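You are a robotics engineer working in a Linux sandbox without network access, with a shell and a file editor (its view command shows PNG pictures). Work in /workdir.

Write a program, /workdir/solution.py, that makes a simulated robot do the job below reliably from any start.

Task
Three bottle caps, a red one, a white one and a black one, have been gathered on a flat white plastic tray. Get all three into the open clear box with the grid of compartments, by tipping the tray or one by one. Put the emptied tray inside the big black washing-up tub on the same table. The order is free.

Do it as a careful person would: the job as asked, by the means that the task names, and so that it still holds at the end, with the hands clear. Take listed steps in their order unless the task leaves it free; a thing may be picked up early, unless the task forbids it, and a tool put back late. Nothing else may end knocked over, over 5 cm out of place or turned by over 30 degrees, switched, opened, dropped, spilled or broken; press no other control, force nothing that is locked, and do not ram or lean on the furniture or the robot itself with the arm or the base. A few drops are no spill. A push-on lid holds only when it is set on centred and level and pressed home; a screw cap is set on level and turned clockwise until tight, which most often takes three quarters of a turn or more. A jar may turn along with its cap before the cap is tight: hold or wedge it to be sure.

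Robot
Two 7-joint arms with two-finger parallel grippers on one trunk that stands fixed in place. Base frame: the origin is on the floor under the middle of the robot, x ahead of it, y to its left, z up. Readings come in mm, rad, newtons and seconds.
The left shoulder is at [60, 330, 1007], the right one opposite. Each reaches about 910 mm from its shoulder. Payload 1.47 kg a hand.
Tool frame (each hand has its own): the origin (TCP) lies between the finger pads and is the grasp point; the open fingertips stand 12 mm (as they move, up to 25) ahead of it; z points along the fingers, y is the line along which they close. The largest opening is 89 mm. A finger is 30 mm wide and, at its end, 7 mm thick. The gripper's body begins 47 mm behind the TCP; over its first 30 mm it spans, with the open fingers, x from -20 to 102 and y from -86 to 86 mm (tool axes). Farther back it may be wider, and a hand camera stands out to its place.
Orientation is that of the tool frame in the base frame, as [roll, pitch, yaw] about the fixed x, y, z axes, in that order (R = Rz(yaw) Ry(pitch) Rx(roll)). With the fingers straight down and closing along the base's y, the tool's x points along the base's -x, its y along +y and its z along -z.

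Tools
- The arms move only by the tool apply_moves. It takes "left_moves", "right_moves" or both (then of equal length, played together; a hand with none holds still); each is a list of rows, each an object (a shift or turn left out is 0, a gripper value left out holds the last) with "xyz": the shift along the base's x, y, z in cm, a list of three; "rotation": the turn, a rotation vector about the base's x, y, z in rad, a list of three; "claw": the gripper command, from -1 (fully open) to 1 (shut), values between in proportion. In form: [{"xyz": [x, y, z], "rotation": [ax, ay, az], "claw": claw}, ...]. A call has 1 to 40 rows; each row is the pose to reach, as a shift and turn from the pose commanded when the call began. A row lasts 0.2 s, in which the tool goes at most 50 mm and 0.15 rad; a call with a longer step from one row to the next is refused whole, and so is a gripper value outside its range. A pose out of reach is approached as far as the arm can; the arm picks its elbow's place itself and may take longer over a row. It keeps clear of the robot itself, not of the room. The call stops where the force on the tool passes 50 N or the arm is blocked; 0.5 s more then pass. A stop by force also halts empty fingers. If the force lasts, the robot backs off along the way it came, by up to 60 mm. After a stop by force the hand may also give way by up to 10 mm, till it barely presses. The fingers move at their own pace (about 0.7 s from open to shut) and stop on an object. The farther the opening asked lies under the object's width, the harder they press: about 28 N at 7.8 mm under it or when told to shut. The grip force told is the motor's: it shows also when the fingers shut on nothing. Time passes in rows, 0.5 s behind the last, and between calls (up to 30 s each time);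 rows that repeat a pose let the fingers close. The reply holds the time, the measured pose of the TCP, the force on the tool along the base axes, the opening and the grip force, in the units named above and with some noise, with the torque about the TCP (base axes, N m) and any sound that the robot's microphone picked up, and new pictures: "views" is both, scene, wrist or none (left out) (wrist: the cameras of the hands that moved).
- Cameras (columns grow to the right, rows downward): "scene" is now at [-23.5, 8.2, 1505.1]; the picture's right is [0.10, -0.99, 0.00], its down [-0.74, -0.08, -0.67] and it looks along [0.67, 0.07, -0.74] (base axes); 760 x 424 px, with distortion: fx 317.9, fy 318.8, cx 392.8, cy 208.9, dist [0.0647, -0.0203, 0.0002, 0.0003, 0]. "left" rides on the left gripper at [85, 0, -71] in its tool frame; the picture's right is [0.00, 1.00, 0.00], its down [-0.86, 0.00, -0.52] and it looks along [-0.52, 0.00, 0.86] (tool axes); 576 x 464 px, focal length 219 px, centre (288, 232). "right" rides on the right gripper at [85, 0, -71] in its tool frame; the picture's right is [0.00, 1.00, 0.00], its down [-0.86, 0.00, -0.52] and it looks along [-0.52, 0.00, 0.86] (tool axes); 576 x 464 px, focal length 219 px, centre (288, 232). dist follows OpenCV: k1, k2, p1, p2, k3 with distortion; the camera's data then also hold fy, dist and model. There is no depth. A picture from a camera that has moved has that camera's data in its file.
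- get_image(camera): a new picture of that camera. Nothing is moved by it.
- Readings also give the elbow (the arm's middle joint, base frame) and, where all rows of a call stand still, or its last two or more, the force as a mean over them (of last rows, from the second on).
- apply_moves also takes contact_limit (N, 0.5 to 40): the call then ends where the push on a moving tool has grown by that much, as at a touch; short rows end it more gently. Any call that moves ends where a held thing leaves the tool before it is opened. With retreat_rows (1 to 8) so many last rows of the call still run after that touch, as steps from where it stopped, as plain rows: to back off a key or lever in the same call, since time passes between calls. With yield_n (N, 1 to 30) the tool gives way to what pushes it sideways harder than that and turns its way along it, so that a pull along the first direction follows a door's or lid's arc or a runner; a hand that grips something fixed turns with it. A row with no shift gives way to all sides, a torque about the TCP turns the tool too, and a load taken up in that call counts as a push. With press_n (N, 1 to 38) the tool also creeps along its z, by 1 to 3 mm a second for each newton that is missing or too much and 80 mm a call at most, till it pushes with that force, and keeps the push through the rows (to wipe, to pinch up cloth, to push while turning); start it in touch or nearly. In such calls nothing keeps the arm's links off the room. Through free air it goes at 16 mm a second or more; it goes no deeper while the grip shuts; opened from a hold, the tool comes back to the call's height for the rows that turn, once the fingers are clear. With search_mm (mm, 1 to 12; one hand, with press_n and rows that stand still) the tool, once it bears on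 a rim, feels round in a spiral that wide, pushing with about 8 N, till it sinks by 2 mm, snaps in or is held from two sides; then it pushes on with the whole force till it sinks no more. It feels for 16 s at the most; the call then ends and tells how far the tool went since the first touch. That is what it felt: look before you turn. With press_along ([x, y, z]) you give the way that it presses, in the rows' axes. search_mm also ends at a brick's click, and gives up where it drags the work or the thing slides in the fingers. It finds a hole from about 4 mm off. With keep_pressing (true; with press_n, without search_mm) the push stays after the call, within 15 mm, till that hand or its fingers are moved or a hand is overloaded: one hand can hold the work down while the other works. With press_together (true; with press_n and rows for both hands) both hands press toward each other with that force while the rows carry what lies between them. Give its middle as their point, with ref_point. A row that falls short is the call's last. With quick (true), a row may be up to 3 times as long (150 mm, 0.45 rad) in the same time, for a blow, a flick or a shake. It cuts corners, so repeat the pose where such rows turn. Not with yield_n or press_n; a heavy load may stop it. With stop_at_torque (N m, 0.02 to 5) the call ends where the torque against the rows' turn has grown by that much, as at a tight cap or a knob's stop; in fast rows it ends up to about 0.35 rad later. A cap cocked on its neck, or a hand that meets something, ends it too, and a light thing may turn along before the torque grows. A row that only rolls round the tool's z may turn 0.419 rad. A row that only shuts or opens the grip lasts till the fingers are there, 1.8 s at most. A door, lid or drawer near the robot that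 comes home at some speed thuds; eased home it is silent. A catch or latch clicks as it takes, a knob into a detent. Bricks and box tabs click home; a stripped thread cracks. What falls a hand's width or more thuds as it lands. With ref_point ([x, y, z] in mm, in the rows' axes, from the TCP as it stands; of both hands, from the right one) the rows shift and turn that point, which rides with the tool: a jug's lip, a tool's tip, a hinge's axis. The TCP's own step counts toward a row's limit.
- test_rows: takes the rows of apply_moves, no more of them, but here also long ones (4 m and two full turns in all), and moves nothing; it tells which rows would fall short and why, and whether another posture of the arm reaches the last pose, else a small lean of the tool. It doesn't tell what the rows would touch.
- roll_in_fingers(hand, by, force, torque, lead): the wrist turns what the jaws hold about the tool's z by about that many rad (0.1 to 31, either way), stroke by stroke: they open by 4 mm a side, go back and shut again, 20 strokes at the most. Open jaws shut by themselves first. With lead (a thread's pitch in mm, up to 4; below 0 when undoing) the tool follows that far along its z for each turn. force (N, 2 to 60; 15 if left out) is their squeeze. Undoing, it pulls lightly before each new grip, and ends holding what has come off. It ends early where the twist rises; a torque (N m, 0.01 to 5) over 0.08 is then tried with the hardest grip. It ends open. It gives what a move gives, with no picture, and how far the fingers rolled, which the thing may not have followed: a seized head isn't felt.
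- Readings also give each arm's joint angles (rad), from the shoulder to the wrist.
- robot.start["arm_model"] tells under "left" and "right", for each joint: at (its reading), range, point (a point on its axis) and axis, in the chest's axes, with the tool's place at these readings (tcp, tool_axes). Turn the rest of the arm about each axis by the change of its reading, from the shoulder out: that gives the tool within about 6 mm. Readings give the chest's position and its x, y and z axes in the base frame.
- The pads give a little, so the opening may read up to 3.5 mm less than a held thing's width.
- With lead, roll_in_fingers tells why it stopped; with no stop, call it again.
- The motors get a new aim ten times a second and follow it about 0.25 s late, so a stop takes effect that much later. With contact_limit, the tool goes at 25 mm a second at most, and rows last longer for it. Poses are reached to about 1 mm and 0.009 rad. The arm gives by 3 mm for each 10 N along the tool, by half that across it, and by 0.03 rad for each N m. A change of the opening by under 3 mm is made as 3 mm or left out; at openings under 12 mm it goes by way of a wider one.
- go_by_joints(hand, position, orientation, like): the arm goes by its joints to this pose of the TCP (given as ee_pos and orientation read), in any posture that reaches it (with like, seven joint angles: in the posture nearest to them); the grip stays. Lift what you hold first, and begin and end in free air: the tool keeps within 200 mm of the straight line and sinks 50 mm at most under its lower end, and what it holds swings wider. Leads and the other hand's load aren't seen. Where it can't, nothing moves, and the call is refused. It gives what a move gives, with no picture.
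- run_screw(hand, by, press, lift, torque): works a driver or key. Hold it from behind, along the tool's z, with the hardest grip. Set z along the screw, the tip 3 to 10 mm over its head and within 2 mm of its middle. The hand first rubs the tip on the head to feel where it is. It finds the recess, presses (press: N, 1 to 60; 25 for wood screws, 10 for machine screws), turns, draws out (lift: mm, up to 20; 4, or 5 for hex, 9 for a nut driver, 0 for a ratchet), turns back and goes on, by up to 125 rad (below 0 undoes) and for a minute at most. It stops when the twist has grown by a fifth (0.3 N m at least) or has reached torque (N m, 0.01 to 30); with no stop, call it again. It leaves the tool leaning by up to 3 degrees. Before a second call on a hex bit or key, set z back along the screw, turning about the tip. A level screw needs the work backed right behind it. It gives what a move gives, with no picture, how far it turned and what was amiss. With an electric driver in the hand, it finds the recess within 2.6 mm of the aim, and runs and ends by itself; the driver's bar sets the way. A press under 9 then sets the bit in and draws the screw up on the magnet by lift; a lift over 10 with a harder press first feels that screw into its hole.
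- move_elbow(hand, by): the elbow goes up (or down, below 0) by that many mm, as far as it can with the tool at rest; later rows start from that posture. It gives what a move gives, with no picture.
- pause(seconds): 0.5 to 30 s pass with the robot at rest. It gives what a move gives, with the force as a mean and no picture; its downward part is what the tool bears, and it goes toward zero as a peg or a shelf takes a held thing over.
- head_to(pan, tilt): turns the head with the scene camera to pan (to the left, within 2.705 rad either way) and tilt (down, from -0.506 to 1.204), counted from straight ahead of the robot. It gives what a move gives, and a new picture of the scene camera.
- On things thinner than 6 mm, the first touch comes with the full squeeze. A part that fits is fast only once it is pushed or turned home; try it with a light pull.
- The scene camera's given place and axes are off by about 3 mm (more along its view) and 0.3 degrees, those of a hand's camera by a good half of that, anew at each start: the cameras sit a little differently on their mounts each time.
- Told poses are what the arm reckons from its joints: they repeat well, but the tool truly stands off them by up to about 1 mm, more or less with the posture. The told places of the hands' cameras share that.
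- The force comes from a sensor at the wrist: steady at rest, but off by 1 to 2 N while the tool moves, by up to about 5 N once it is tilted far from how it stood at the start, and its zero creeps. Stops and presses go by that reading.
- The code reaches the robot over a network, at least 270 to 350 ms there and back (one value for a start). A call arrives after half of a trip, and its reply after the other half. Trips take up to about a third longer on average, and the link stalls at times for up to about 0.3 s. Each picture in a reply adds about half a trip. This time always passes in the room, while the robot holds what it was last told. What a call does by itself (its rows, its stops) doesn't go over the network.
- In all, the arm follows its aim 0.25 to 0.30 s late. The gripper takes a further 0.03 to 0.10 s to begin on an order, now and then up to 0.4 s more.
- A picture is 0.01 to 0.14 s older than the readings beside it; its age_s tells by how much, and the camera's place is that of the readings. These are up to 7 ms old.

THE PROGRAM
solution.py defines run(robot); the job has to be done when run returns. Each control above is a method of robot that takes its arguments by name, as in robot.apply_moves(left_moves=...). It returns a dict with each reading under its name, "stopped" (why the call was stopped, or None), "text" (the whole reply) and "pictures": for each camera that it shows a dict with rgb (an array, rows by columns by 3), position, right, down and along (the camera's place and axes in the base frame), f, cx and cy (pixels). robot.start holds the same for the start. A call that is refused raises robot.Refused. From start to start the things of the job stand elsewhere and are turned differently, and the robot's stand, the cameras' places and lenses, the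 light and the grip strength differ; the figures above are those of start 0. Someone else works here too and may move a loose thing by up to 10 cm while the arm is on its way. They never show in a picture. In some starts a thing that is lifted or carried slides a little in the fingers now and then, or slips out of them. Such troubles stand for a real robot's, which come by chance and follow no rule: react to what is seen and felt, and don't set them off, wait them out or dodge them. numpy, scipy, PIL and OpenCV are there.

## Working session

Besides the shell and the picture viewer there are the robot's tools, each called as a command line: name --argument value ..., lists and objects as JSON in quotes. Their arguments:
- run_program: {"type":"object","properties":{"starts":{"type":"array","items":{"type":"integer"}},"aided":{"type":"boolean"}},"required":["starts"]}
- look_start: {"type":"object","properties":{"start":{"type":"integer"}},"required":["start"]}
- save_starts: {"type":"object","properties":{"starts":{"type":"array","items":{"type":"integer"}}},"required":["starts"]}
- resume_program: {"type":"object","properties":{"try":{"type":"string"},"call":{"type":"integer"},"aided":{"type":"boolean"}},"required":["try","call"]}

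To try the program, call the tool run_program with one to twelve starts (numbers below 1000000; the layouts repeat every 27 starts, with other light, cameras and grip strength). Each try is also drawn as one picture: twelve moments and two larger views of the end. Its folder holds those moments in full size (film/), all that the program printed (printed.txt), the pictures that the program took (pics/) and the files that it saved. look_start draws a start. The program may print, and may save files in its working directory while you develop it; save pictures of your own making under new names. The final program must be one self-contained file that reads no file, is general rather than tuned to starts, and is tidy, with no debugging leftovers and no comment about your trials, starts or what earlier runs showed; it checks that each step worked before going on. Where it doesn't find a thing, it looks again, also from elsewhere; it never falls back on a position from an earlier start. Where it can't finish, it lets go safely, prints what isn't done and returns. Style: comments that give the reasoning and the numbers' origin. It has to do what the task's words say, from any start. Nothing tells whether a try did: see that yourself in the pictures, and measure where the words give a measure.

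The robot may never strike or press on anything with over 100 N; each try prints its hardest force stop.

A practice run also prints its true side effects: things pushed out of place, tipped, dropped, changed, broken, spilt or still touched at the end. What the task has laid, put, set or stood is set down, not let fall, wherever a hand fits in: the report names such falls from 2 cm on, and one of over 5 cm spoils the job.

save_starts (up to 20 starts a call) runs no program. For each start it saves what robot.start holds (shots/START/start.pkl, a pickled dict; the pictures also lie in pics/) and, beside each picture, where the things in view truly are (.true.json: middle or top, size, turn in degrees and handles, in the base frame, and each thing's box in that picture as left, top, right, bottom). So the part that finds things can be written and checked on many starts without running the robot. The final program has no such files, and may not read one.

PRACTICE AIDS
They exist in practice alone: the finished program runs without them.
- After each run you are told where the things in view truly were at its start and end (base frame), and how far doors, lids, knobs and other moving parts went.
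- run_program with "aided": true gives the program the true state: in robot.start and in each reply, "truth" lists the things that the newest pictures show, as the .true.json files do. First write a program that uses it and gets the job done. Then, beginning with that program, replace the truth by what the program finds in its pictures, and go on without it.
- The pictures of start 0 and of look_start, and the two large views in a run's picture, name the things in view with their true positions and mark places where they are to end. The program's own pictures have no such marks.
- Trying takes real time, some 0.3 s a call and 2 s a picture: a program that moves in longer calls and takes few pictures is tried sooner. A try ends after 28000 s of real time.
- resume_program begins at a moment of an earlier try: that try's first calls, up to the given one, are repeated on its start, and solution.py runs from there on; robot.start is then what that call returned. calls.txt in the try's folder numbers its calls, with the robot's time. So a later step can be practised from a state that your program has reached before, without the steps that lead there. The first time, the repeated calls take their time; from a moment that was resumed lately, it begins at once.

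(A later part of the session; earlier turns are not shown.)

```bash
cd /workdir && cut -c1-200 runs/013_start102/log.txt | head -12; echo; cut -c1-190 runs/013_start103/log.txt | head -60; echo; head -20 runs/013_start103/printed.txt | cut -c1-150; echo; grep -n "left hand\|test_rows\| l \[" runs/013_start100/log.txt | cut -c1-330 | head -24
```

```text
1 park 1.2 l [380.6, 91.7, 1200.6] [0.8, -0.2, -0.1, 1.5, -0.0, 1.8, -2.5] 88.7 0.0 [0.2, -0.1, -0.2]  
2 park 5.1 l [289.8, 489.6, 1229.8] [-0.3, -0.5, -0.2, 1.7, -0.1, 1.9, 0.1] 88.7 0.1 [0.3, -0.5, -0.1]  
3 park 6.8 r [377.1, -267.5, 1199.4] [1.3, -0.6, -0.6, 1.7, -0.4, 1.9, -2.5] 88.7 0.0 [0.1, 0.1, -0.1]  
4 park 10.8 r [289.6, -489.6, 1229.9] [-0.3, -0.5, -0.2, 1.7, -0.1, 1.9, 0.1] 88.7 0.1 [0.3, 0.1, -0.1]  
5 survey<empty_tray 12.3 r [289.6, -489.5, 1229.7] [-0.3, -0.5, -0.2, 1.7, -0.1, 1.9, 0.1] 88.7 0.0 [0.0, 0.1, 0.0]  
5 picture scene survey<empty_tray
7 move<travel<look_down_at 23.4 r [616.7, -265.7, 1057.9] [-0.0, 0.0, 0.1, 1.8, -0.1, 1.0, 0.2] 88.7 0.0 [-0.3, 0.5, -0.1]  
8 picture right look_down_at<look_at_tray<survey
10 move<travel<withdraw 29.1 r [290.4, -489.0, 1229.3] [-0.3, -0.5, -0.2, 1.7, -0.1, 1.9, 0.1] 88.7 0.0 [-0.1, 0.0, 0.0]  
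11 survey<empty_tray 30.4 r [290.3, -489.0, 1229.3] [-0.3, -0.5, -0.2, 1.7, -0.1, 1.9, 0.1] 88.7 0.1 [-0.1, 0.0, 0.1]  
11 picture scene survey<empty_tray
13 move<travel<look_down_at 41.9 r [615.6, -266.8, 1057.6] [-0.0, 0.0, 0.1, 1.8, -0.1, 1.0, 0.2] 88.7 0.0 [-0.2, 0.3, -0.2]  

1 park 1.2 l [390.6, 25.1, 1199.9] [0.7, 0.0, 0.1, 1.4, -0.0, 1.8, -2.4] 88.7 0.0 [0.0, -0.3, -0.2]  
2 park 5.1 l [289.9, 490.4, 1229.8] [-0.3, -0.5, -0.2, 1.7, -0.1, 1.9, 0.1] 88.7 0.0 [0.0, -0.3, 0.4]  
3 park 6.6 r [331.5, -322.9, 1199.6] [1.3, -0.9, -0.6, 1.8, -0.5, 2.0, -2.4] 88.7 0.1 [0.1, -0.5, -0.2]  
4 park 10.5 r [290.0, -489.9, 1230.0] [-0.3, -0.5, -0.2, 1.7, -0.1, 1.9, 0.1] 88.7 0.1 [0.2, -0.4, -0.2]  
5 survey<empty_tray 12.1 r [289.8, -489.7, 1229.7] [-0.3, -0.5, -0.2, 1.7, -0.1, 1.9, 0.1] 88.7 0.0 [0.1, -0.3, -0.3]  
5 picture scene survey<empty_tray
7 move<travel<look_down_at 24.6 r [571.4, -419.1, 1057.0] [-0.1, -0.1, -0.1, 2.0, 0.1, 1.0, -0.2] 88.7 0.1 [-0.4, -0.3, 0.5]  
8 picture right look_down_at<look_at_tray<survey
9 fingers<travel<take_cap 32.0 r [570.9, -419.5, 1057.1] [-0.1, -0.1, -0.1, 2.0, 0.1, 1.0, -0.2] 67.9 0.0 [-0.5, -0.3, 0.1]  
11 move<travel<take_cap 34.1 r [628.9, -446.4, 978.1] [-0.1, 0.2, -0.1, 1.8, 0.0, 0.9, 0.0] 67.9 0.1 [-0.4, -0.1, 0.2]  
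12 picture right take_cap<move_cap<empty_tray
13 move<take_cap<move_cap 36.2 r [628.4, -446.3, 950.0] [-0.1, 0.2, -0.1, 1.9, 0.0, 0.8, 0.0] 67.9 0.1 [-0.3, -0.3, 0.0]  
14 feel<feel_table<take_cap 41.2 r [627.8, -446.6, 914.4] [-0.1, 0.3, -0.1, 1.9, 0.0, 0.7, 0.0] 67.9 0.8 [0.0, -0.4, 0.5] stopped in row 21 (right hand): the force on the tool changed by as 
15 move<take_cap<move_cap 42.7 r [627.9, -446.5, 921.2] [-0.1, 0.3, -0.1, 1.9, 0.0, 0.8, 0.0] 67.9 0.1 [-0.1, -0.2, -0.3]  
16 picture right take_cap<move_cap<empty_tray
17 fingers<take_cap<move_cap 45.4 r [628.0, -446.5, 921.0] [-0.1, 0.3, -0.1, 1.9, 0.0, 0.8, 0.0] 44.0 16.6 [-0.2, -0.2, -0.2]  
18 move<take_cap<move_cap 47.3 r [628.2, -447.0, 979.1] [-0.1, 0.2, -0.1, 1.8, 0.0, 0.9, 0.0] 44.0 17.0 [-0.3, -0.4, -0.2]  
20 move<travel<carry 54.5 r [636.8, -338.3, 1053.5] [0.0, 0.2, -0.0, 1.7, -0.0, 1.1, -0.1] 39.7 0.0 [-0.3, -0.1, -0.6] stopped in row 6 (right hand): the held thing left the tool; the comman
21 back_off<move_cap<empty_tray 56.2 r [636.8, -338.7, 1083.5] [0.0, 0.2, -0.0, 1.6, -0.0, 1.2, -0.1] 39.7 0.0 [-0.5, -0.2, -0.4]  
23 move<travel<look_down_at 58.2 r [576.1, -337.8, 1028.2] [0.0, -0.1, -0.0, 2.1, -0.0, 0.9, 0.0] 39.7 0.1 [-0.3, -0.5, -0.3]  
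24 fingers<travel<look_down_at 59.9 r [576.6, -337.7, 1028.7] [0.0, -0.1, -0.0, 2.1, -0.0, 0.9, 0.0] 88.7 0.1 [-0.1, -0.3, 0.0]  
25 picture right look_down_at<search_cap<move_cap
26 fingers<travel<take_cap 67.4 r [576.6, -337.7, 1028.7] [0.0, -0.1, -0.0, 2.1, -0.0, 0.9, 0.0] 67.6 0.2 [-0.2, -0.3, -0.1]  
28 move<travel<take_cap 69.7 r [617.2, -379.6, 978.1] [-0.0, 0.1, -0.1, 1.9, 0.0, 0.9, 0.0] 67.6 0.0 [0.3, -0.3, -0.1]  
29 picture right take_cap<move_cap<empty_tray
30 move<take_cap<move_cap 71.8 r [618.3, -381.8, 952.0] [-0.0, 0.2, -0.1, 1.9, 0.0, 0.8, 0.0] 67.6 0.2 [-0.1, 0.0, 0.2]  
31 move<take_cap<move_cap 74.3 r [618.9, -381.5, 921.1] [-0.0, 0.2, -0.1, 2.0, 0.0, 0.7, 0.0] 67.6 0.0 [-0.2, -0.3, -0.1]  
32 picture right take_cap<move_cap<empty_tray
33 fingers<take_cap<move_cap 77.0 r [619.1, -381.5, 921.4] [-0.0, 0.2, -0.1, 2.0, 0.0, 0.7, 0.0] 45.3 17.0 [0.1, -0.4, -0.2]  
34 move<take_cap<move_cap 79.0 r [618.7, -381.3, 979.7] [-0.0, 0.1, -0.1, 1.9, -0.0, 0.9, 0.0] 45.3 17.3 [-0.2, 0.0, -0.1]  
36 move<travel<carry 85.5 r [605.5, -221.7, 1122.0] [0.1, 0.1, 0.1, 1.5, 0.0, 1.3, -0.2] 44.0 14.7 [-0.2, -0.5, 0.0]  
37 move<travel<carry 87.3 r [600.5, -155.1, 1093.1] [0.2, 0.0, 0.1, 1.7, 0.1, 1.0, -0.2] 44.0 15.0 [0.0, -0.2, -0.4]  
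38 move<travel<carry 89.2 r [640.8, -86.2, 1045.4] [0.3, 0.3, 0.2, 1.5, -0.0, 1.1, -0.1] 44.0 15.0 [-0.1, -0.3, 0.0]  
39 move<travel<carry 91.2 r [735.0, -89.7, 975.8] [0.2, 0.8, 0.1, 0.9, -0.1, 1.2, -0.3] 44.0 14.9 [-0.4, -0.4, 0.0]  
40 picture right box_has_stayed<put_cap<move_cap
42 move<travel<carry 94.0 r [731.4, -86.3, 975.0] [0.3, 0.8, 0.1, 1.0, -0.1, 1.2, -0.3] 44.0 15.0 [-0.1, -0.1, 0.0]  
43 feel<put_cap<move_cap 97.9 r [731.4, -86.0, 934.1] [0.2, 0.8, 0.1, 1.1, -0.1, 1.1, -0.2] 44.0 14.8 [0.1, 0.0, 0.1]  
44 fingers<put_cap<move_cap 99.4 r [731.8, -86.1, 934.4] [0.2, 0.8, 0.1, 1.1, -0.1, 1.1, -0.2] 48.7 0.0 [0.8, -0.9, 0.7]  
45 move<put_cap<move_cap 101.5 r [732.0, -86.7, 975.0] [0.2, 0.8, 0.1, 1.0, -0.1, 1.2, -0.3] 49.6 0.1 [0.2, -0.2, -0.4]  
46 picture right put_cap<move_cap<empty_tray
48 move<travel<take_cap 108.9 r [608.7, -55.9, 1059.5] [0.5, 0.3, 0.1, 1.5, -0.2, 1.2, 0.3] 49.6 0.0 [-0.2, -0.6, 0.2]  
49 move<travel<take_cap 111.0 r [589.6, -159.8, 1010.2] [0.4, 0.1, 0.0, 1.9, -0.4, 0.9, 0.3] 49.6 0.0 [-0.1, -0.4, 0.2]  
50 move<travel<take_cap 112.6 r [605.2, -248.2, 1005.1] [0.3, 0.0, -0.1, 2.0, -0.1, 0.7, 0.1] 49.6 0.1 [-0.1, -0.1, 0.1]  
51 move<travel<take_cap 115.5 r [716.1, -468.5, 979.7] [0.1, 0.5, -0.3, 1.5, -0.1, 0.9, 0.7] 49.6 0.0 [-0.4, -0.2, 0.4]  
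52 fingers<travel<take_cap 117.0 r [716.0, -468.2, 979.8] [0.1, 0.5, -0.3, 1.5, -0.1, 0.9, 0.7] 63.5 0.1 [-0.5, -0.2, 0.4]  
53 picture right take_cap<move_cap<empty_tray
54 move<take_cap<move_cap 119.3 r [717.3, -472.5, 952.9] [0.1, 0.5, -0.3, 1.5, -0.1, 0.9, 0.7] 63.5 0.1 [-0.5, -0.3, 0.1]  
55 move<take_cap<move_cap 121.8 r [716.8, -473.2, 922.2] [0.1, 0.5, -0.3, 1.6, -0.1, 0.8, 0.7] 63.5 0.0 [-0.4, -0.5, 0.3]  
56 picture right take_cap<move_cap<empty_tray
57 fingers<take_cap<move_cap 124.8 r [716.8, -473.2, 922.4] [0.1, 0.5, -0.3, 1.6, -0.1, 0.8, 0.7] 40.9 16.8 [-0.4, -0.4, 0.4]  
58 move<take_cap<move_cap 126.7 r [717.4, -472.7, 980.9] [0.1, 0.5, -0.3, 1.5, -0.1, 0.9, 0.6] 40.9 16.7 [-0.3, -0.6, 0.2]  
60 move<travel<carry 137.8 r [650.1, -270.3, 1143.6] [0.2, 0.2, -0.1, 1.3, -0.1, 1.4, 0.2] 40.3 15.2 [-0.4, -0.3, 0.1]  
61 move<travel<carry 140.1 r [656.8, -166.8, 1140.0] [0.4, 0.3, -0.0, 1.3, -0.2, 1.3, 0.5] 40.3 15.5 [-0.7, -0.3, 0.0]  
62 move<travel<carry 141.9 r [668.6, -101.3, 1092.7] [0.4, 0.4, 0.0, 1.2, -0.1, 1.2, 0.4] 40.3 15.3 [-0.1, -0.2, 0.2]  
63 move<travel<carry 144.4 r [790.9, -113.7, 976.0] [0.3, 0.9, 0.0, 0.8, -0.1, 1.1, 0.2] 40.3 15.7 [-0.1, -0.5, 0.2]  
64 picture right box_has_stayed<put_cap<move_cap
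65 back_off<move_cap<empty_tray 166.8 r [790.7, -113.6, 1006.5] [0.3, 0.9, 0.0, 0.7, -0.1, 1.2, 0.2] 40.3 15.2 [-0.3, -0.3, 0.1]  
67 move<travel<carry 169.7 r [746.4, -147.6, 1016.0] [0.4, 0.6, -0.1, 1.2, -0.2, 1.0, 0.4] 40.3 15.6 [-0.1, -0.4, 0.0]  
68 move<travel<carry 171.8 r [700.2, -171.8, 1059.1] [0.5, 0.4, -0.2, 1.4, -0.4, 1.1, 0.8] 40.3 15.1 [-0.3, -0.2, 0.5]  
69 move<travel<carry 175.4 r [717.9, -471.1, 951.3] [0.1, 0.5, -0.3, 1.5, -0.1, 0.8, 0.7] 40.3 14.7 [-0.3, 2.3, 4.9]  

the right hand did not get there (stopped in row 6 (right hand): the held thing left the tool; the commanded pose is now the measured one)
no clear way for the right hand
the right hand did not get there (stopped in row 5 (right hand): the force on the tool changed by as much as was asked; the commanded pose now lies on
the right hand did not get there (stopped in row 5 (right hand): the force on the tool changed by as much as was asked; the commanded pose now lies on
the right hand did not get there (stopped in row 5 (right hand): the force on the tool changed by as much as was asked; the commanded pose now lies on
the right hand did not get there (stopped in row 5 (right hand): the force on the tool changed by as much as was asked; the commanded pose now lies on
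the right hand did not get there (stopped in row 5 (right hand): the force on the tool changed by as much as was asked; the commanded pose now lies on
the black cap is not where it was
the black cap is not where it was
the right hand did not get there (stopped in row 5 (right hand): the force on the tool changed by as much as was asked; the commanded pose now lies on
the right hand did not get there (stopped in row 4 (right hand): the force on the tool changed by as much as was asked; the commanded pose now lies on
the right hand did not get there (stopped in row 3 (right hand): the force on the tool changed by as much as was asked; the commanded pose now lies on
the right hand did not get there (stopped in row 4 (right hand): the force on the tool changed by as much as was asked; the commanded pose now lies on
the white cap is not where it was
the white cap is not where it was
the white cap is not where it was
the white cap is not where it was
the white cap is not where it was
the white cap is not where it was
the right hand did not get there (stopped in row 3 (right hand): the force on the tool changed by as much as was asked; the commanded pose now lies on

1:1 park 1.4 l [319.4, 26.3, 1200.0] [0.8, -0.2, 0.1, 1.5, 0.0, 1.8, -2.3] 88.7 0.1 [-0.1, -0.2, 0.1]  
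2:2 park 5.2 l [289.6, 490.2, 1229.7] [-0.3, -0.5, -0.2, 1.7, -0.1, 1.9, 0.1] 88.7 0.1 [0.3, 0.1, 0.0]  
89:102 fingers<travel<take_tray 209.2 l [289.9, 490.0, 1229.8] [-0.3, -0.5, -0.2, 1.7, -0.1, 1.9, 0.1] 59.9 0.0 [0.6, 0.4, -0.2]  
90:104 move<travel<take_tray 217.8 l [442.5, -388.1, 886.5] [1.2, 0.9, -0.0, 1.4, -2.6, 0.8, 1.2] 59.9 0.1 [-1.2, 0.4, -1.1]  
92:106 move<take_tray<move_tray 222.4 l [489.1, -435.1, 888.1] [1.1, 1.2, -0.0, 0.8, -2.5, 0.6, 1.1] 59.9 0.1 [-1.1, 0.1, -1.0]  
94:108 fingers<take_tray<move_tray 224.8 l [489.0, -435.0, 887.7] [1.1, 1.2, -0.0, 0.9, -2.5, 0.6, 1.1] 12.1 28.1 [-1.0, 0.2, -0.8]  
95:109 move<take_tray<move_tray 226.7 l [488.7, -434.6, 912.0] [1.1, 1.2, -0.0, 0.9, -2.5, 0.6, 1.0] 12.1 27.8 [-1.0, 0.2, -1.8]  
96:111 move<travel<carry 230.6 l [488.7, -434.7, 912.4] [1.1, 1.2, -0.0, 0.9, -2.5, 0.6, 1.0] 12.1 28.2 [-1.0, 0.1, -1.7]  
97:112 feel<let_go<move_tray 233.9 l [489.3, -434.2, 885.8] [1.1, 1.2, -0.0, 0.9, -2.5, 0.6, 1.1] 12.1 28.3 [-0.7, 0.2, -0.6] stopped in row 13 (left hand): the force on the tool changed by as much as was asked; the commanded pose now l 
98:113 fingers<let_go<move_tray 235.6 l [488.6, -434.2, 885.8] [1.1, 1.2, -0.0, 0.9, -2.5, 0.6, 1.1] 59.6 0.0 [-1.3, 0.2, -1.0]  
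99:114 back_off<let_go<move_tray 238.1 l [442.6, -388.2, 886.0] [1.2, 1.0, -0.0, 1.4, -2.6, 0.8, 1.2] 59.6 0.1 [-0.8, -0.2, -0.9]  
102:119 move<travel<look_down_at 243.9 l [425.0, -406.7, 914.6] [1.2, 1.0, 0.0, 1.2, -2.2, 0.9, 0.9] 59.6 0.1 [-1.0, 0.3, -1.0]  
103:120 move<travel<look_down_at 245.5 l [441.2, -374.5, 951.4] [1.2, 0.8, 0.0, 1.4, -2.1, 0.8, 0.9] 59.6 0.1 [-0.4, -0.3, -1.1]  
104:121 move<travel<look_down_at 249.1 l [583.1, -31.5, 1072.4] [0.7, 0.2, 0.1, 1.8, -0.9, 0.8, 0.6] 59.6 0.0 [0.2, 0.3, -0.5]  
105:122 move<travel<look_down_at 251.8 l [648.7, 206.0, 1087.8] [0.3, 0.2, -0.1, 1.6, 0.0, 1.1, -0.0] 59.6 0.1 [0.2, 0.2, -0.3]  
106:123 fingers<travel<look_down_at 253.5 l [648.9, 205.8, 1088.1] [0.3, 0.2, -0.1, 1.6, 0.0, 1.1, -0.0] 88.7 0.0 [0.2, 0.3, -0.3]  
108:126 move<travel<look_down_at 256.3 l [648.7, 207.1, 1188.4] [0.3, 0.3, -0.1, 1.2, 0.0, 1.4, -0.0] 88.7 0.0 [0.5, 0.5, -0.4]  
110:129 move<travel<withdraw 261.3 l [289.9, 488.8, 1229.6] [0.0, -0.6, -0.4, 1.7, -0.2, 1.9, 0.3] 88.7 0.1 [1.0, 0.2, -0.1]  
117:137 fingers<travel<take_tray 280.3 l [289.3, 489.4, 1230.0] [0.0, -0.6, -0.4, 1.7, -0.2, 1.9, 0.3] 59.6 0.0 [0.4, 0.3, -0.1]  
118:139 move<travel<take_tray 289.1 l [444.4, -387.9, 887.5] [1.1, 0.9, 0.0, 1.4, -2.6, 0.8, 1.2] 59.6 0.0 [-1.0, -0.1, -0.9]  
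120:141 move<take_tray<move_tray 294.4 l [488.5, -434.4, 886.7] [1.1, 1.2, 0.0, 0.9, -2.6, 0.6, 1.0] 59.6 0.1 [-1.3, -0.1, -1.0]  
122:143 fingers<take_tray<move_tray 296.8 l [488.7, -434.2, 886.6] [1.1, 1.2, 0.0, 0.9, -2.6, 0.6, 1.0] 12.1 28.1 [-1.2, 0.2, -1.1]  
123:144 move<take_tray<move_tray 298.7 l [489.6, -433.3, 912.3] [1.1, 1.2, 0.0, 0.9, -2.5, 0.6, 1.0] 12.1 27.7 [-1.4, 0.3, -1.8]  
124:146 move<travel<carry 302.7 l [489.4, -433.3, 912.6] [1.1, 1.2, 0.0, 0.9, -2.6, 0.6, 1.0] 12.1 28.2 [-1.1, 0.2, -1.9]  
```

View /workdir/runs/013_start103/film.png

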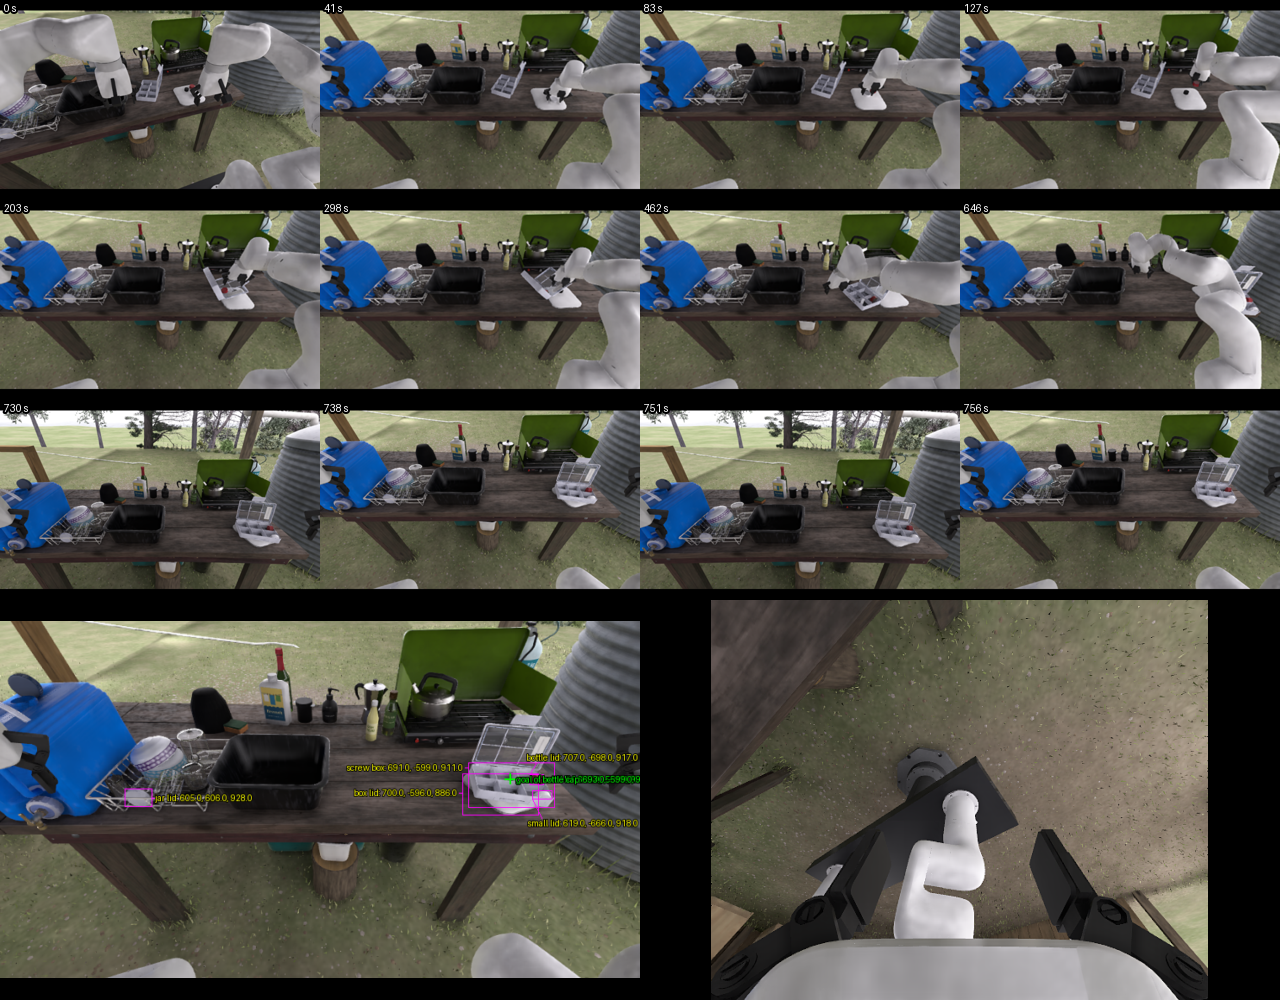

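```bash
cd /workdir; cat build.sh; wc -l src/*; cat src/00_head.py src/10_geometry.py
```

```text
#!/bin/bash
# build.sh fake|spy|final
cd /workdir
case $1 in
 fake) cat src/10_geometry.py dev/fake.py src/30_arm.py src/40_job.py dev/spy.py > solution.py;;
 spy) cat src/00_head.py src/10_geometry.py src/20_vision.py src/30_arm.py src/40_job.py dev/spy.py > solution.py;;
 final) cat src/00_head.py src/10_geometry.py src/20_vision.py src/30_arm.py src/40_job.py > solution.py;;
esac
python3 -m py_compile solution.py && wc -l solution.py
    8 src/00_head.py
  281 src/10_geometry.py
  352 src/20_vision.py
  147 src/30_arm.py
  650 src/40_job.py
 1438 total
"""Puts three bottle caps from a tray into a compartment box, then the tray into a tub.

The right hand takes the caps one by one and sets each into a compartment of its own.
The tray is too flat and too wide to be gripped where it lies, so the right hand slides
it part way over the table's edge. There the left hand takes it by its faces, carries
it over the table and lets it down in the tub. Each step looks before it acts and
checks afterwards; after a setback the hands are made safe and the robot looks again.
"""
import heapq
from dataclasses import dataclass, replace
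from itertools import compress, product

import cv2
import numpy as np
from scipy.spatial import cKDTree
from scipy.spatial.transform import Rotation

# ----------------------------------------------------------------------------
# The things, by their measured sizes. Lengths are in mm, angles in rad.
# ----------------------------------------------------------------------------
TRAY_HALF = np.array([102.0, 92.0])     # 204 x 184
TRAY_CORNER, TRAY_THICK = 43.0, 12.0
BOX_HALF = np.array([107.5, 72.5])      # its lid is hinged on the +y side
BOX_CORNER, BOX_HIGH = 8.0, 38.0
CELLS = np.array([[u, v] for v in (-35.5, 35.0) for u in (-70.0, 0.0, 70.0)])    # its compartments
CELL_HALF, CELL_HIGH = 33.5, 35.0
LID_LEAN, LID_LONG, LID_THICK = np.radians(6), 147.0, 12.0
HINGE = np.array([0.0, 74.5, 39.0])
LATCH_HALF = np.array([37.0, 19.0])     # a flap on the lid's free edge
TUB_HALF = np.array([148.5, 180.0])     # outside of the rim
TUB_MOUTH = np.array([136.0, 166.5])    # inside of the rim
TUB_FOOT = np.array([107.0, 137.0])     # the flat part of its floor
TUB_CORNER, TUB_HIGH, TUB_FLOOR = 50.0, 135.0, 4.0
CAPS = {"white": (46.0, 16.0), "red": (42.0, 20.0), "black": (32.0, 20.0)}  # across, high
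TABLE_GUESS = 880.0     # height of the table top, till it is felt
FREE_STRIP = 430.0      # the stove and the bottles begin this far behind the table's edge
MOVED = 110.0           # someone may move a loose thing by 100

# ----------------------------------------------------------------------------
# The robot, from its description and its arm model.
# ----------------------------------------------------------------------------
SHOULDER = {"left": np.array([60.0, 330.0, 1007.0]), "right": np.array([60.0, -330.0, 1007.0])}
UPPER_ARM, FOREARM = 297.7, 351.2
FOREARM_KINK = 0.2225                   # between the elbow-wrist line and the axis of joint 5
WRIST_BACK, WRIST_ASIDE = 247.0, 76.0   # joint 6 from the TCP: back along the tool, then across
STRETCH = 634.0                         # shoulder to joint 6; 15 mm short of a straight arm
LINK_RADIUS = 44.0                      # of the wrist and the forearm's underside
ROLL_LIMIT = 2.8                        # joint 7 ends at 3.05
CAMERA_AT = np.array([85.0, 0.0, -71.0])    # in the tool's frame
OPEN = 89.0
RIGHT_SHOULDER_BLOCK = (np.array([60.0, -330.0, 900.0]), np.eye(3), np.array([75.0, 75.0, 200.0]))
UP = np.array([0.0, 0.0, 1.0])
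FINGERS_DOWN = np.diag([1.0, -1.0, -1.0])   # camera on the far side: joint 7 in mid-range


def turn(vector):
    return Rotation.from_rotvec(vector).as_matrix()


def about_z(angle):
    return turn(UP * angle)


def unit(v):
    return v / np.maximum(np.linalg.norm(v, axis=-1, keepdims=True), 1e-9)


def wrap(angle, period=2 * np.pi):
    return (angle + period / 2) % period - period / 2


def hand_down(yaw, tilt=0.0):
    """Fingers down, camera toward `yaw`, fingertips tilted that way; the pads stay upright."""
    return about_z(yaw) @ turn([0.0, -tilt, 0.0]) @ FINGERS_DOWN


def tip_ahead(width):
    """How far the fingertips stand ahead of the TCP: they swing forward as they close."""
    return float(np.interp(width, [0, 12, 32, 49, 70, 89], [25, 25, 24, 22, 18, 12]))


@dataclass(frozen=True)
class Place:
    """Where a thing stands: the middle of its foot and its turn about the vertical."""
    x: float
    y: float
    z: float
    yaw: float = 0.0

    @property
    def origin(self):
        return np.array([self.x, self.y, self.z])

    @property
    def axes(self):
        return about_z(self.yaw)

    def to_base(self, local):
        return self.origin + np.asarray(local, float) @ self.axes.T

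    def to_local(self, points):
        return (np.asarray(points, float) - self.origin) @ self.axes

    def shifted(self, by):
        return Place(*(self.origin + by), self.yaw)

    def apart(self, other):
        return float(np.hypot(self.x - other.x, self.y - other.y))


def outline(half, corner, count):
    """Points round a rectangle with rounded corners, evenly spaced, and their outward normals."""
    angle = (np.arange(240) + 0.5) * 2 * np.pi / 240
    normal = np.c_[np.cos(angle), np.sin(angle)]
    dense = np.sign(normal) * (half - corner) + corner * normal
    dense, angle = np.vstack([dense, dense[:1]]), np.r_[angle, angle[0] + 2 * np.pi]
    run = np.r_[0, np.cumsum(np.linalg.norm(np.diff(dense, axis=0), axis=1))]
    at = (np.arange(count) + 0.5) * run[-1] / count
    x, y, a = (np.interp(at, run, v) for v in (dense[:, 0], dense[:, 1], angle))
    return np.c_[x, y, 0 * x], np.c_[np.cos(a), np.sin(a), 0 * a]


# ----------------------------------------------------------------------------
# Keeping clear. The robot avoids only itself, so the hand and forearm are
# modelled as balls (x, y, z, radius) and the room as blocks.
# ----------------------------------------------------------------------------
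def finger_balls(width):
    tip = tip_ahead(width)
    balls = []
    for side in (-1, 1):
        balls += [(x, side * (width / 2 + 3.5), tip - 3.5, 3.5) for x in (-12, 0, 12)]
        balls += [(x, side * (width / 2 + 6), tip - back, 6)
                  for x in (-9.5, 9.5) for back in (16, 28, 40)]
    return np.array(balls)


def body_balls(width):
    """The hand behind its fingers, as outlined in side views from the other hand's camera."""
    tip = tip_ahead(width)
    balls = [(90, 0, -83, 22), (62, 0, -106, 12),           # camera and its stalk
             (-42, 0, -92, 20), (-42, 0, -108, 20),         # cable block opposite to it
             (0, -45, -163, 10)]                            # plug on the flange
    balls += [(0, 0, z, 41) for z in (-140, -170, -200)]
    balls += [(2, y, z, 30) for y in (-23, 0, 23) for z in (-77, -100, -125)]
    for side in (-1, 1):
        root = np.array([0, side * (width / 2 + 8), tip - 45])
        knee = np.array([0, side * (44 + 0.375 * width), -37 - 0.32 * width])
        balls += [(*(root + k * (knee - root)), 11) for k in (0, 0.33, 0.67, 1)]
        balls += [(x, side * 42, -58, 11) for x in (-12, 18)]
    return np.array(balls)


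def hand_balls(width):
    return np.vstack([finger_balls(width), body_balls(width)])


def sight_balls(width):
    """What hides things from the hand's own camera: fingers, linkage and the body's front."""
    tip = tip_ahead(width)
    balls = [(x, side * (width / 2 + 4 + 0.08 * back), tip - back, 5 + 0.08 * back)
             for side in (-1, 1) for x in (-11, -4, 4, 11) for back in np.arange(3, 50, 6)]
    for side in (-1, 1):
        root = np.array([0, side * (width / 2 + 8), tip - 45])
        knee = np.array([0, side * (44 + 0.375 * width), -37 - 0.32 * width])
        balls += [(*(root + k * (knee - root) + [x, 0, 0]), 12) for k in np.linspace(0, 1, 8) for x in (-8, 8)]
    balls += [(22, y, -58 - back, 14) for y in range(-50, 51, 10) for back in (0, 12)]
    return np.array(balls)


def posture(hand, p, R):
    """Balls of the wrist and forearm for tool poses (n x 3, n x 3 x 3), with the elbow up,
    the turn of joint 7, and whether the arm can take each pose. Joint 6 lies off the tool's axis, toward the
    forearm, so it and the elbow are found by turns."""
    shoulder, z = SHOULDER[hand], R[:, :, 2]
    flange = p - WRIST_BACK * z
    forearm = unit(flange - shoulder)
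    for _ in range(4):
        bend = np.sum(forearm * z, axis=1, keepdims=True)
        aside = -unit(forearm - bend * z)
        wrist = flange + WRIST_ASIDE * aside
        span = np.linalg.norm(wrist - shoulder, axis=1, keepdims=True)
        out = (wrist - shoulder) / span
        over = unit(UP - out * out[:, 2:])
        along = np.clip((span ** 2 + UPPER_ARM ** 2 - FOREARM ** 2) / (2 * span), 0, UPPER_ARM)
        elbow = shoulder + along * out + np.sqrt(UPPER_ARM ** 2 - along ** 2) * over
        line = unit(wrist - elbow)
        forearm = np.cos(FOREARM_KINK) * line + np.sin(FOREARM_KINK) * np.cross(
            np.cross(over, out), line)
    roll = np.arccos(np.clip(-np.sum(aside * R[:, :, 0], axis=1), -1, 1))
    able = (span[:, 0] < STRETCH) & (span[:, 0] > 260) & (roll < ROLL_LIMIT) & (bend[:, 0] < 0.95)
    hinge = np.cross(z, aside)
    centres = [flange + 12 * z, flange + 30 * z + 35 * aside, wrist + 45 * hinge, wrist - 45 * hinge]
    centres += [wrist + k * (elbow - wrist) for k in np.linspace(0, 1, 7)]
    return np.stack(centres, axis=1), roll, able


def roll_of(hand, p, R):
    return posture(hand, p, R)[1]


def block(place, centre, half, lean=0.0):
    return place.to_base(centre), place.axes @ turn([-lean, 0.0, 0.0]), np.array(half, float)


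def lid_blocks(box):
    """The open lid, and the latch that stands up from its free edge."""
    slope = turn([-LID_LEAN, 0.0, 0.0])
    return [block(box, HINGE + slope @ [0, LID_THICK / 2, LID_LONG / 2],
                  [BOX_HALF[0] + 1, LID_THICK / 2 + 2, LID_LONG / 2 + 2], LID_LEAN),
            block(box, HINGE + slope @ [0, -1, LID_LONG + LATCH_HALF[1]], [LATCH_HALF[0], 12, LATCH_HALF[1]])]


def upright_block(place, half, high):
    return block(place, [0, 0, high / 2], [*half, high / 2])


def clearance(hand, p, R, balls, blocks):
    """The least gap between the arm and the blocks at each pose; -1000 where it can't get."""
    links, _, able = posture(hand, p, R)
    centres = np.concatenate([p[:, None] + balls[:, :3] @ R.transpose(0, 2, 1), links], axis=1)
    radii = np.r_[balls[:, 3], np.full(links.shape[1], LINK_RADIUS)]
    gap = np.full(len(p), 1000.0)
    for middle, axes, half in blocks:
        beyond = np.abs((centres - middle) @ axes) - half
        distance = np.linalg.norm(np.maximum(beyond, 0), axis=2) + np.minimum(beyond.max(axis=2), 0)
        gap = np.minimum(gap, (distance - radii).min(axis=1))
    return np.where(able, gap, -1000.0)


def between(a, b, share):
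    """Poses on the straight way from pose a to pose b."""
    share = np.asarray(share, float)[:, None]
    swing = Rotation.from_matrix(b[1] @ a[1].T).as_rotvec()
    return a[0] + share * (b[0] - a[0]), turn(share * swing) @ a[1]


def way_length(a, b):
    """Shift or turn, whichever takes longer; a row allows 333 mm of shift for 1 rad of turn."""
    angle = np.arccos(np.clip((np.sum(a[1] * b[1]) - 1) / 2, -1, 1))
    return max(np.linalg.norm(b[0] - a[0]), 333 * angle)


def route(hand, start, goal, balls, blocks, margin, allowed=None, seed=0):
    """A clear way from start to goal as a list of poses, or None. If the straight way is
    blocked, poses are drawn round it, each is joined to its neighbours, and the shortest chain
    of clear joins is taken. Near its ends a way may be as tight as they are.
    `allowed` is a further test that the poses have to pass."""
    ends = [(p, clearance(hand, p[None], R[None], balls, blocks)[0]) for p, R in (start, goal)]

    def free(p, R):
        need = np.minimum.reduce([gap - 1.5 + 0.1 * np.linalg.norm(p - end, axis=1) for end, gap in ends])
        roomy = clearance(hand, p, R, balls, blocks) >= np.clip(need, -20, margin)
        return roomy & allowed(p, R) if allowed else roomy

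    def clear(a, b):
        return free(*between(a, b, np.linspace(0, 1, int(way_length(a, b) / 15) + 2)[1:])).all()

    if clear(start, goal):
        return [goal]
    draw = np.random.default_rng(seed)
    p, R = between(start, goal, np.clip(draw.uniform(-0.3, 1.3, 5000), 0, 1))
    spread = draw.uniform(0.05, 1, (len(p), 1))
    p = p + spread * draw.uniform([-300, -220, -40], [180, 220, 280], p.shape)
    R = turn(spread * draw.normal(0, [0.25, 0.25, 0.6], p.shape)) @ R
    stops = [start, goal] + list(compress(zip(p, R), free(p, R)))[:1200]
    # Two turns that differ by 1 rad lie 1.4 apart as matrices; it counts as 333 mm.
    spots = np.array([np.r_[p, 235 * R.ravel()] for p, R in stops])
    neighbours = cKDTree(spots).query(spots, min(24, len(stops)))
    came_from, queue = {}, [(0.0, 0.0, 0, 0)]
    while queue and 1 not in came_from:     # A*; a join is tested only when its turn comes
        _, length, here, before = heapq.heappop(queue)
        if here in came_from or (here and not clear(stops[before], stops[here])):
            continue
        came_from[here] = before
        left = np.linalg.norm(spots - spots[1], axis=1)
        for apart, there in [*zip(neighbours[0][here], neighbours[1][here]), (left[here], 1)]:
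            if there not in came_from:
                heapq.heappush(queue, (length + apart + 1.5 * left[there], length + apart, there, here))
    if 1 not in came_from:
        return None
    chain = [1]
    while chain[0]:
        chain.insert(0, came_from[chain[0]])
    way = []
    while len(chain) > 1:       # skip every stop that can be skipped
        far = next(k for k in range(len(chain) - 1, 0, -1) if k == 1 or clear(stops[chain[0]], stops[chain[k]]))
        chain = chain[far:]
        way.append(stops[chain[0]])
    return way
```

```bash
cd /workdir; cat src/30_arm.py
```

```text
# ----------------------------------------------------------------------------
# Moving
# ----------------------------------------------------------------------------
class Setback(Exception):
    """A step did not go as planned; the hand is made safe and the step is tried anew."""


@dataclass(frozen=True)
class Hold:
    """What a hand has taken, and how to put it back."""
    balls: np.ndarray       # the thing, in the tool's frame
    pose: tuple             # where it was taken
    opening: float          # of the fingers before that
    away: np.ndarray        # the shift that takes the open hand clear of it


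class Arm:
    def __init__(self, robot, hand, readings):
        self.robot, self.hand, self.readings = robot, hand, readings
        self.hold = None

    def reading(self, name):
        return self.readings[f"{self.hand}_{name}"]

    @property
    def pose(self):
        return (np.array(self.reading("ee_pos"), float),
                Rotation.from_euler("xyz", self.reading("orientation")).as_matrix())

    @property
    def width(self):
        return float(self.reading("width"))

    @property
    def gripping(self):
        """Empty fingers shut fully, or they reach the opening asked and their force falls away.
        The thinnest thing to hold is the tray, with 12 mm."""
        return self.width > 7 and self.reading("grasp_force") > 5

    @property
    def load(self):
        return self.hold.balls if self.hold and self.gripping else np.empty((0, 4))

    def in_base(self, balls):
        p, R = self.pose
        return np.c_[p + balls[:, :3] @ R.T, balls[:, 3]]

    def bulk(self):
        """Hand, load, wrist and forearm as balls in the base frame."""
        p, R = self.pose
        links = posture(self.hand, p[None], R[None])[0][0]
        return np.vstack([self.in_base(np.vstack([hand_balls(self.width), self.load])),
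                          np.c_[links, np.full(len(links), LINK_RADIUS + 8)]])

    def rows(self, poses, widths=None):
        p0, R0 = self.pose
        rows = [{"xyz": ((p - p0) / 10).tolist(),
                 "rotation": Rotation.from_matrix(R @ R0.T).as_rotvec().tolist()} for p, R in poses]
        for row, width in zip(rows, widths or []):
            row["claw"] = float(np.clip(1 - 2 * width / OPEN, -1, 1))
        return {f"{self.hand}_moves": rows}

    def play(self, poses, widths=None, touch=None):
        """One row for each pose. Tells why the robot stopped early, or None."""
        limit = {"contact_limit": touch} if touch else {}
        for k in range(0, len(poses), 40):
            rows = self.rows(poses[k:k + 40], widths[k:k + 40] if widths else None)
            self.readings.update(self.robot.apply_moves(**rows, **limit))
            if self.readings["stopped"]:
                return self.readings["stopped"]
        return None

    def line(self, goal, step):
        """Poses along the straight way to goal, `step` apart and closer at both ends."""
        count = max(1, int(np.ceil(way_length(self.pose, goal) / step)))
        stride = np.r_[0.5, np.ones(count - 1), 0.5]
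        return list(zip(*between(self.pose, goal, np.cumsum(stride) / count)))

    def move(self, goal, step=35.0, touch=None):
        """Straight to goal; anything met on the way is a setback."""
        stopped = self.play(self.line(goal, step), touch=touch)
        if stopped or way_length(self.pose, goal) > 10:
            raise Setback(f"the {self.hand} hand did not get there ({stopped or 'out of reach'})")

    def feel(self, goal, force, step=2.0):
        """Creeps toward goal and tells whether it met something. The stop acts 0.25 s late,
        so 2 mm a row keeps the overshoot under 3 mm, which is about 8 N."""
        return self.play(self.line(goal, step), touch=force) is not None

    def shifted(self, by):
        p, R = self.pose
        return p + by, R

    def fingers(self, width):
        self.play([self.pose] * 2, [width] * 2)

    def can_follow(self, poses):
        return "fall short" not in self.robot.test_rows(**self.rows(poses))["text"]

    def travel(self, goal, blocks, width=None, margin=22.0, step=35.0, allowed=None):
        """To goal on a way that the model finds clear and the robot says it can follow.
        The fingers go to `width` before it if that makes the hand slimmer, else after it."""
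        if width is not None and width < self.width - 3:
            self.fingers(width)
        balls = np.vstack([hand_balls(self.width), self.load])
        for seed in range(4):
            way = route(self.hand, self.pose, goal, balls, blocks, margin - 2 * seed, allowed, seed)
            if way and self.can_follow(way):
                break
        else:
            raise Setback(f"no clear way for the {self.hand} hand")
        for pose in way:
            self.move(pose, step)
        if width is not None and width > self.width + 3:
            self.fingers(width)

    def back_off(self, by):
        """A short retreat, as far as the arm can make it."""
        self.play(self.line(self.shifted(by), 10))

    def park(self):
        """Into the parking pose from any posture, ending with the elbow up, which is what
        `posture` models. Tells whether the robot could do it."""
        p, R = parking(self.hand)
        if self.pose[0][2] < 1200:      # on its way it may sink by 50, and the lid is 1105 high
            self.play(self.line(self.shifted(UP * (1200 - self.pose[0][2])), 35))
        try:
            self.readings.update(self.robot.go_by_joints(
                hand=self.hand, position=p.tolist(),
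                orientation=Rotation.from_matrix(R).as_euler("xyz").tolist(),
                like=[-0.3, -0.55, -0.3, 1.75, -0.15, 1.9, 0.0]))
        except self.robot.Refused:
            return False
        return True

    def look(self):
        """The load's balls fit it closely; a wider margin also hides its corners."""
        picture = self.robot.get_image(camera=self.hand)["pictures"][self.hand]
        return View(picture, self.in_base(np.vstack([sight_balls(self.width), self.load * [1, 1, 1, 1.5]])))


def parking(hand):
    """High beside the shoulder, short of the table and out of the head camera's view."""
    side = 1 if hand == "left" else -1
    return np.array([290.0, side * 490.0, 1230.0]), hand_down(side * 0.6)
```

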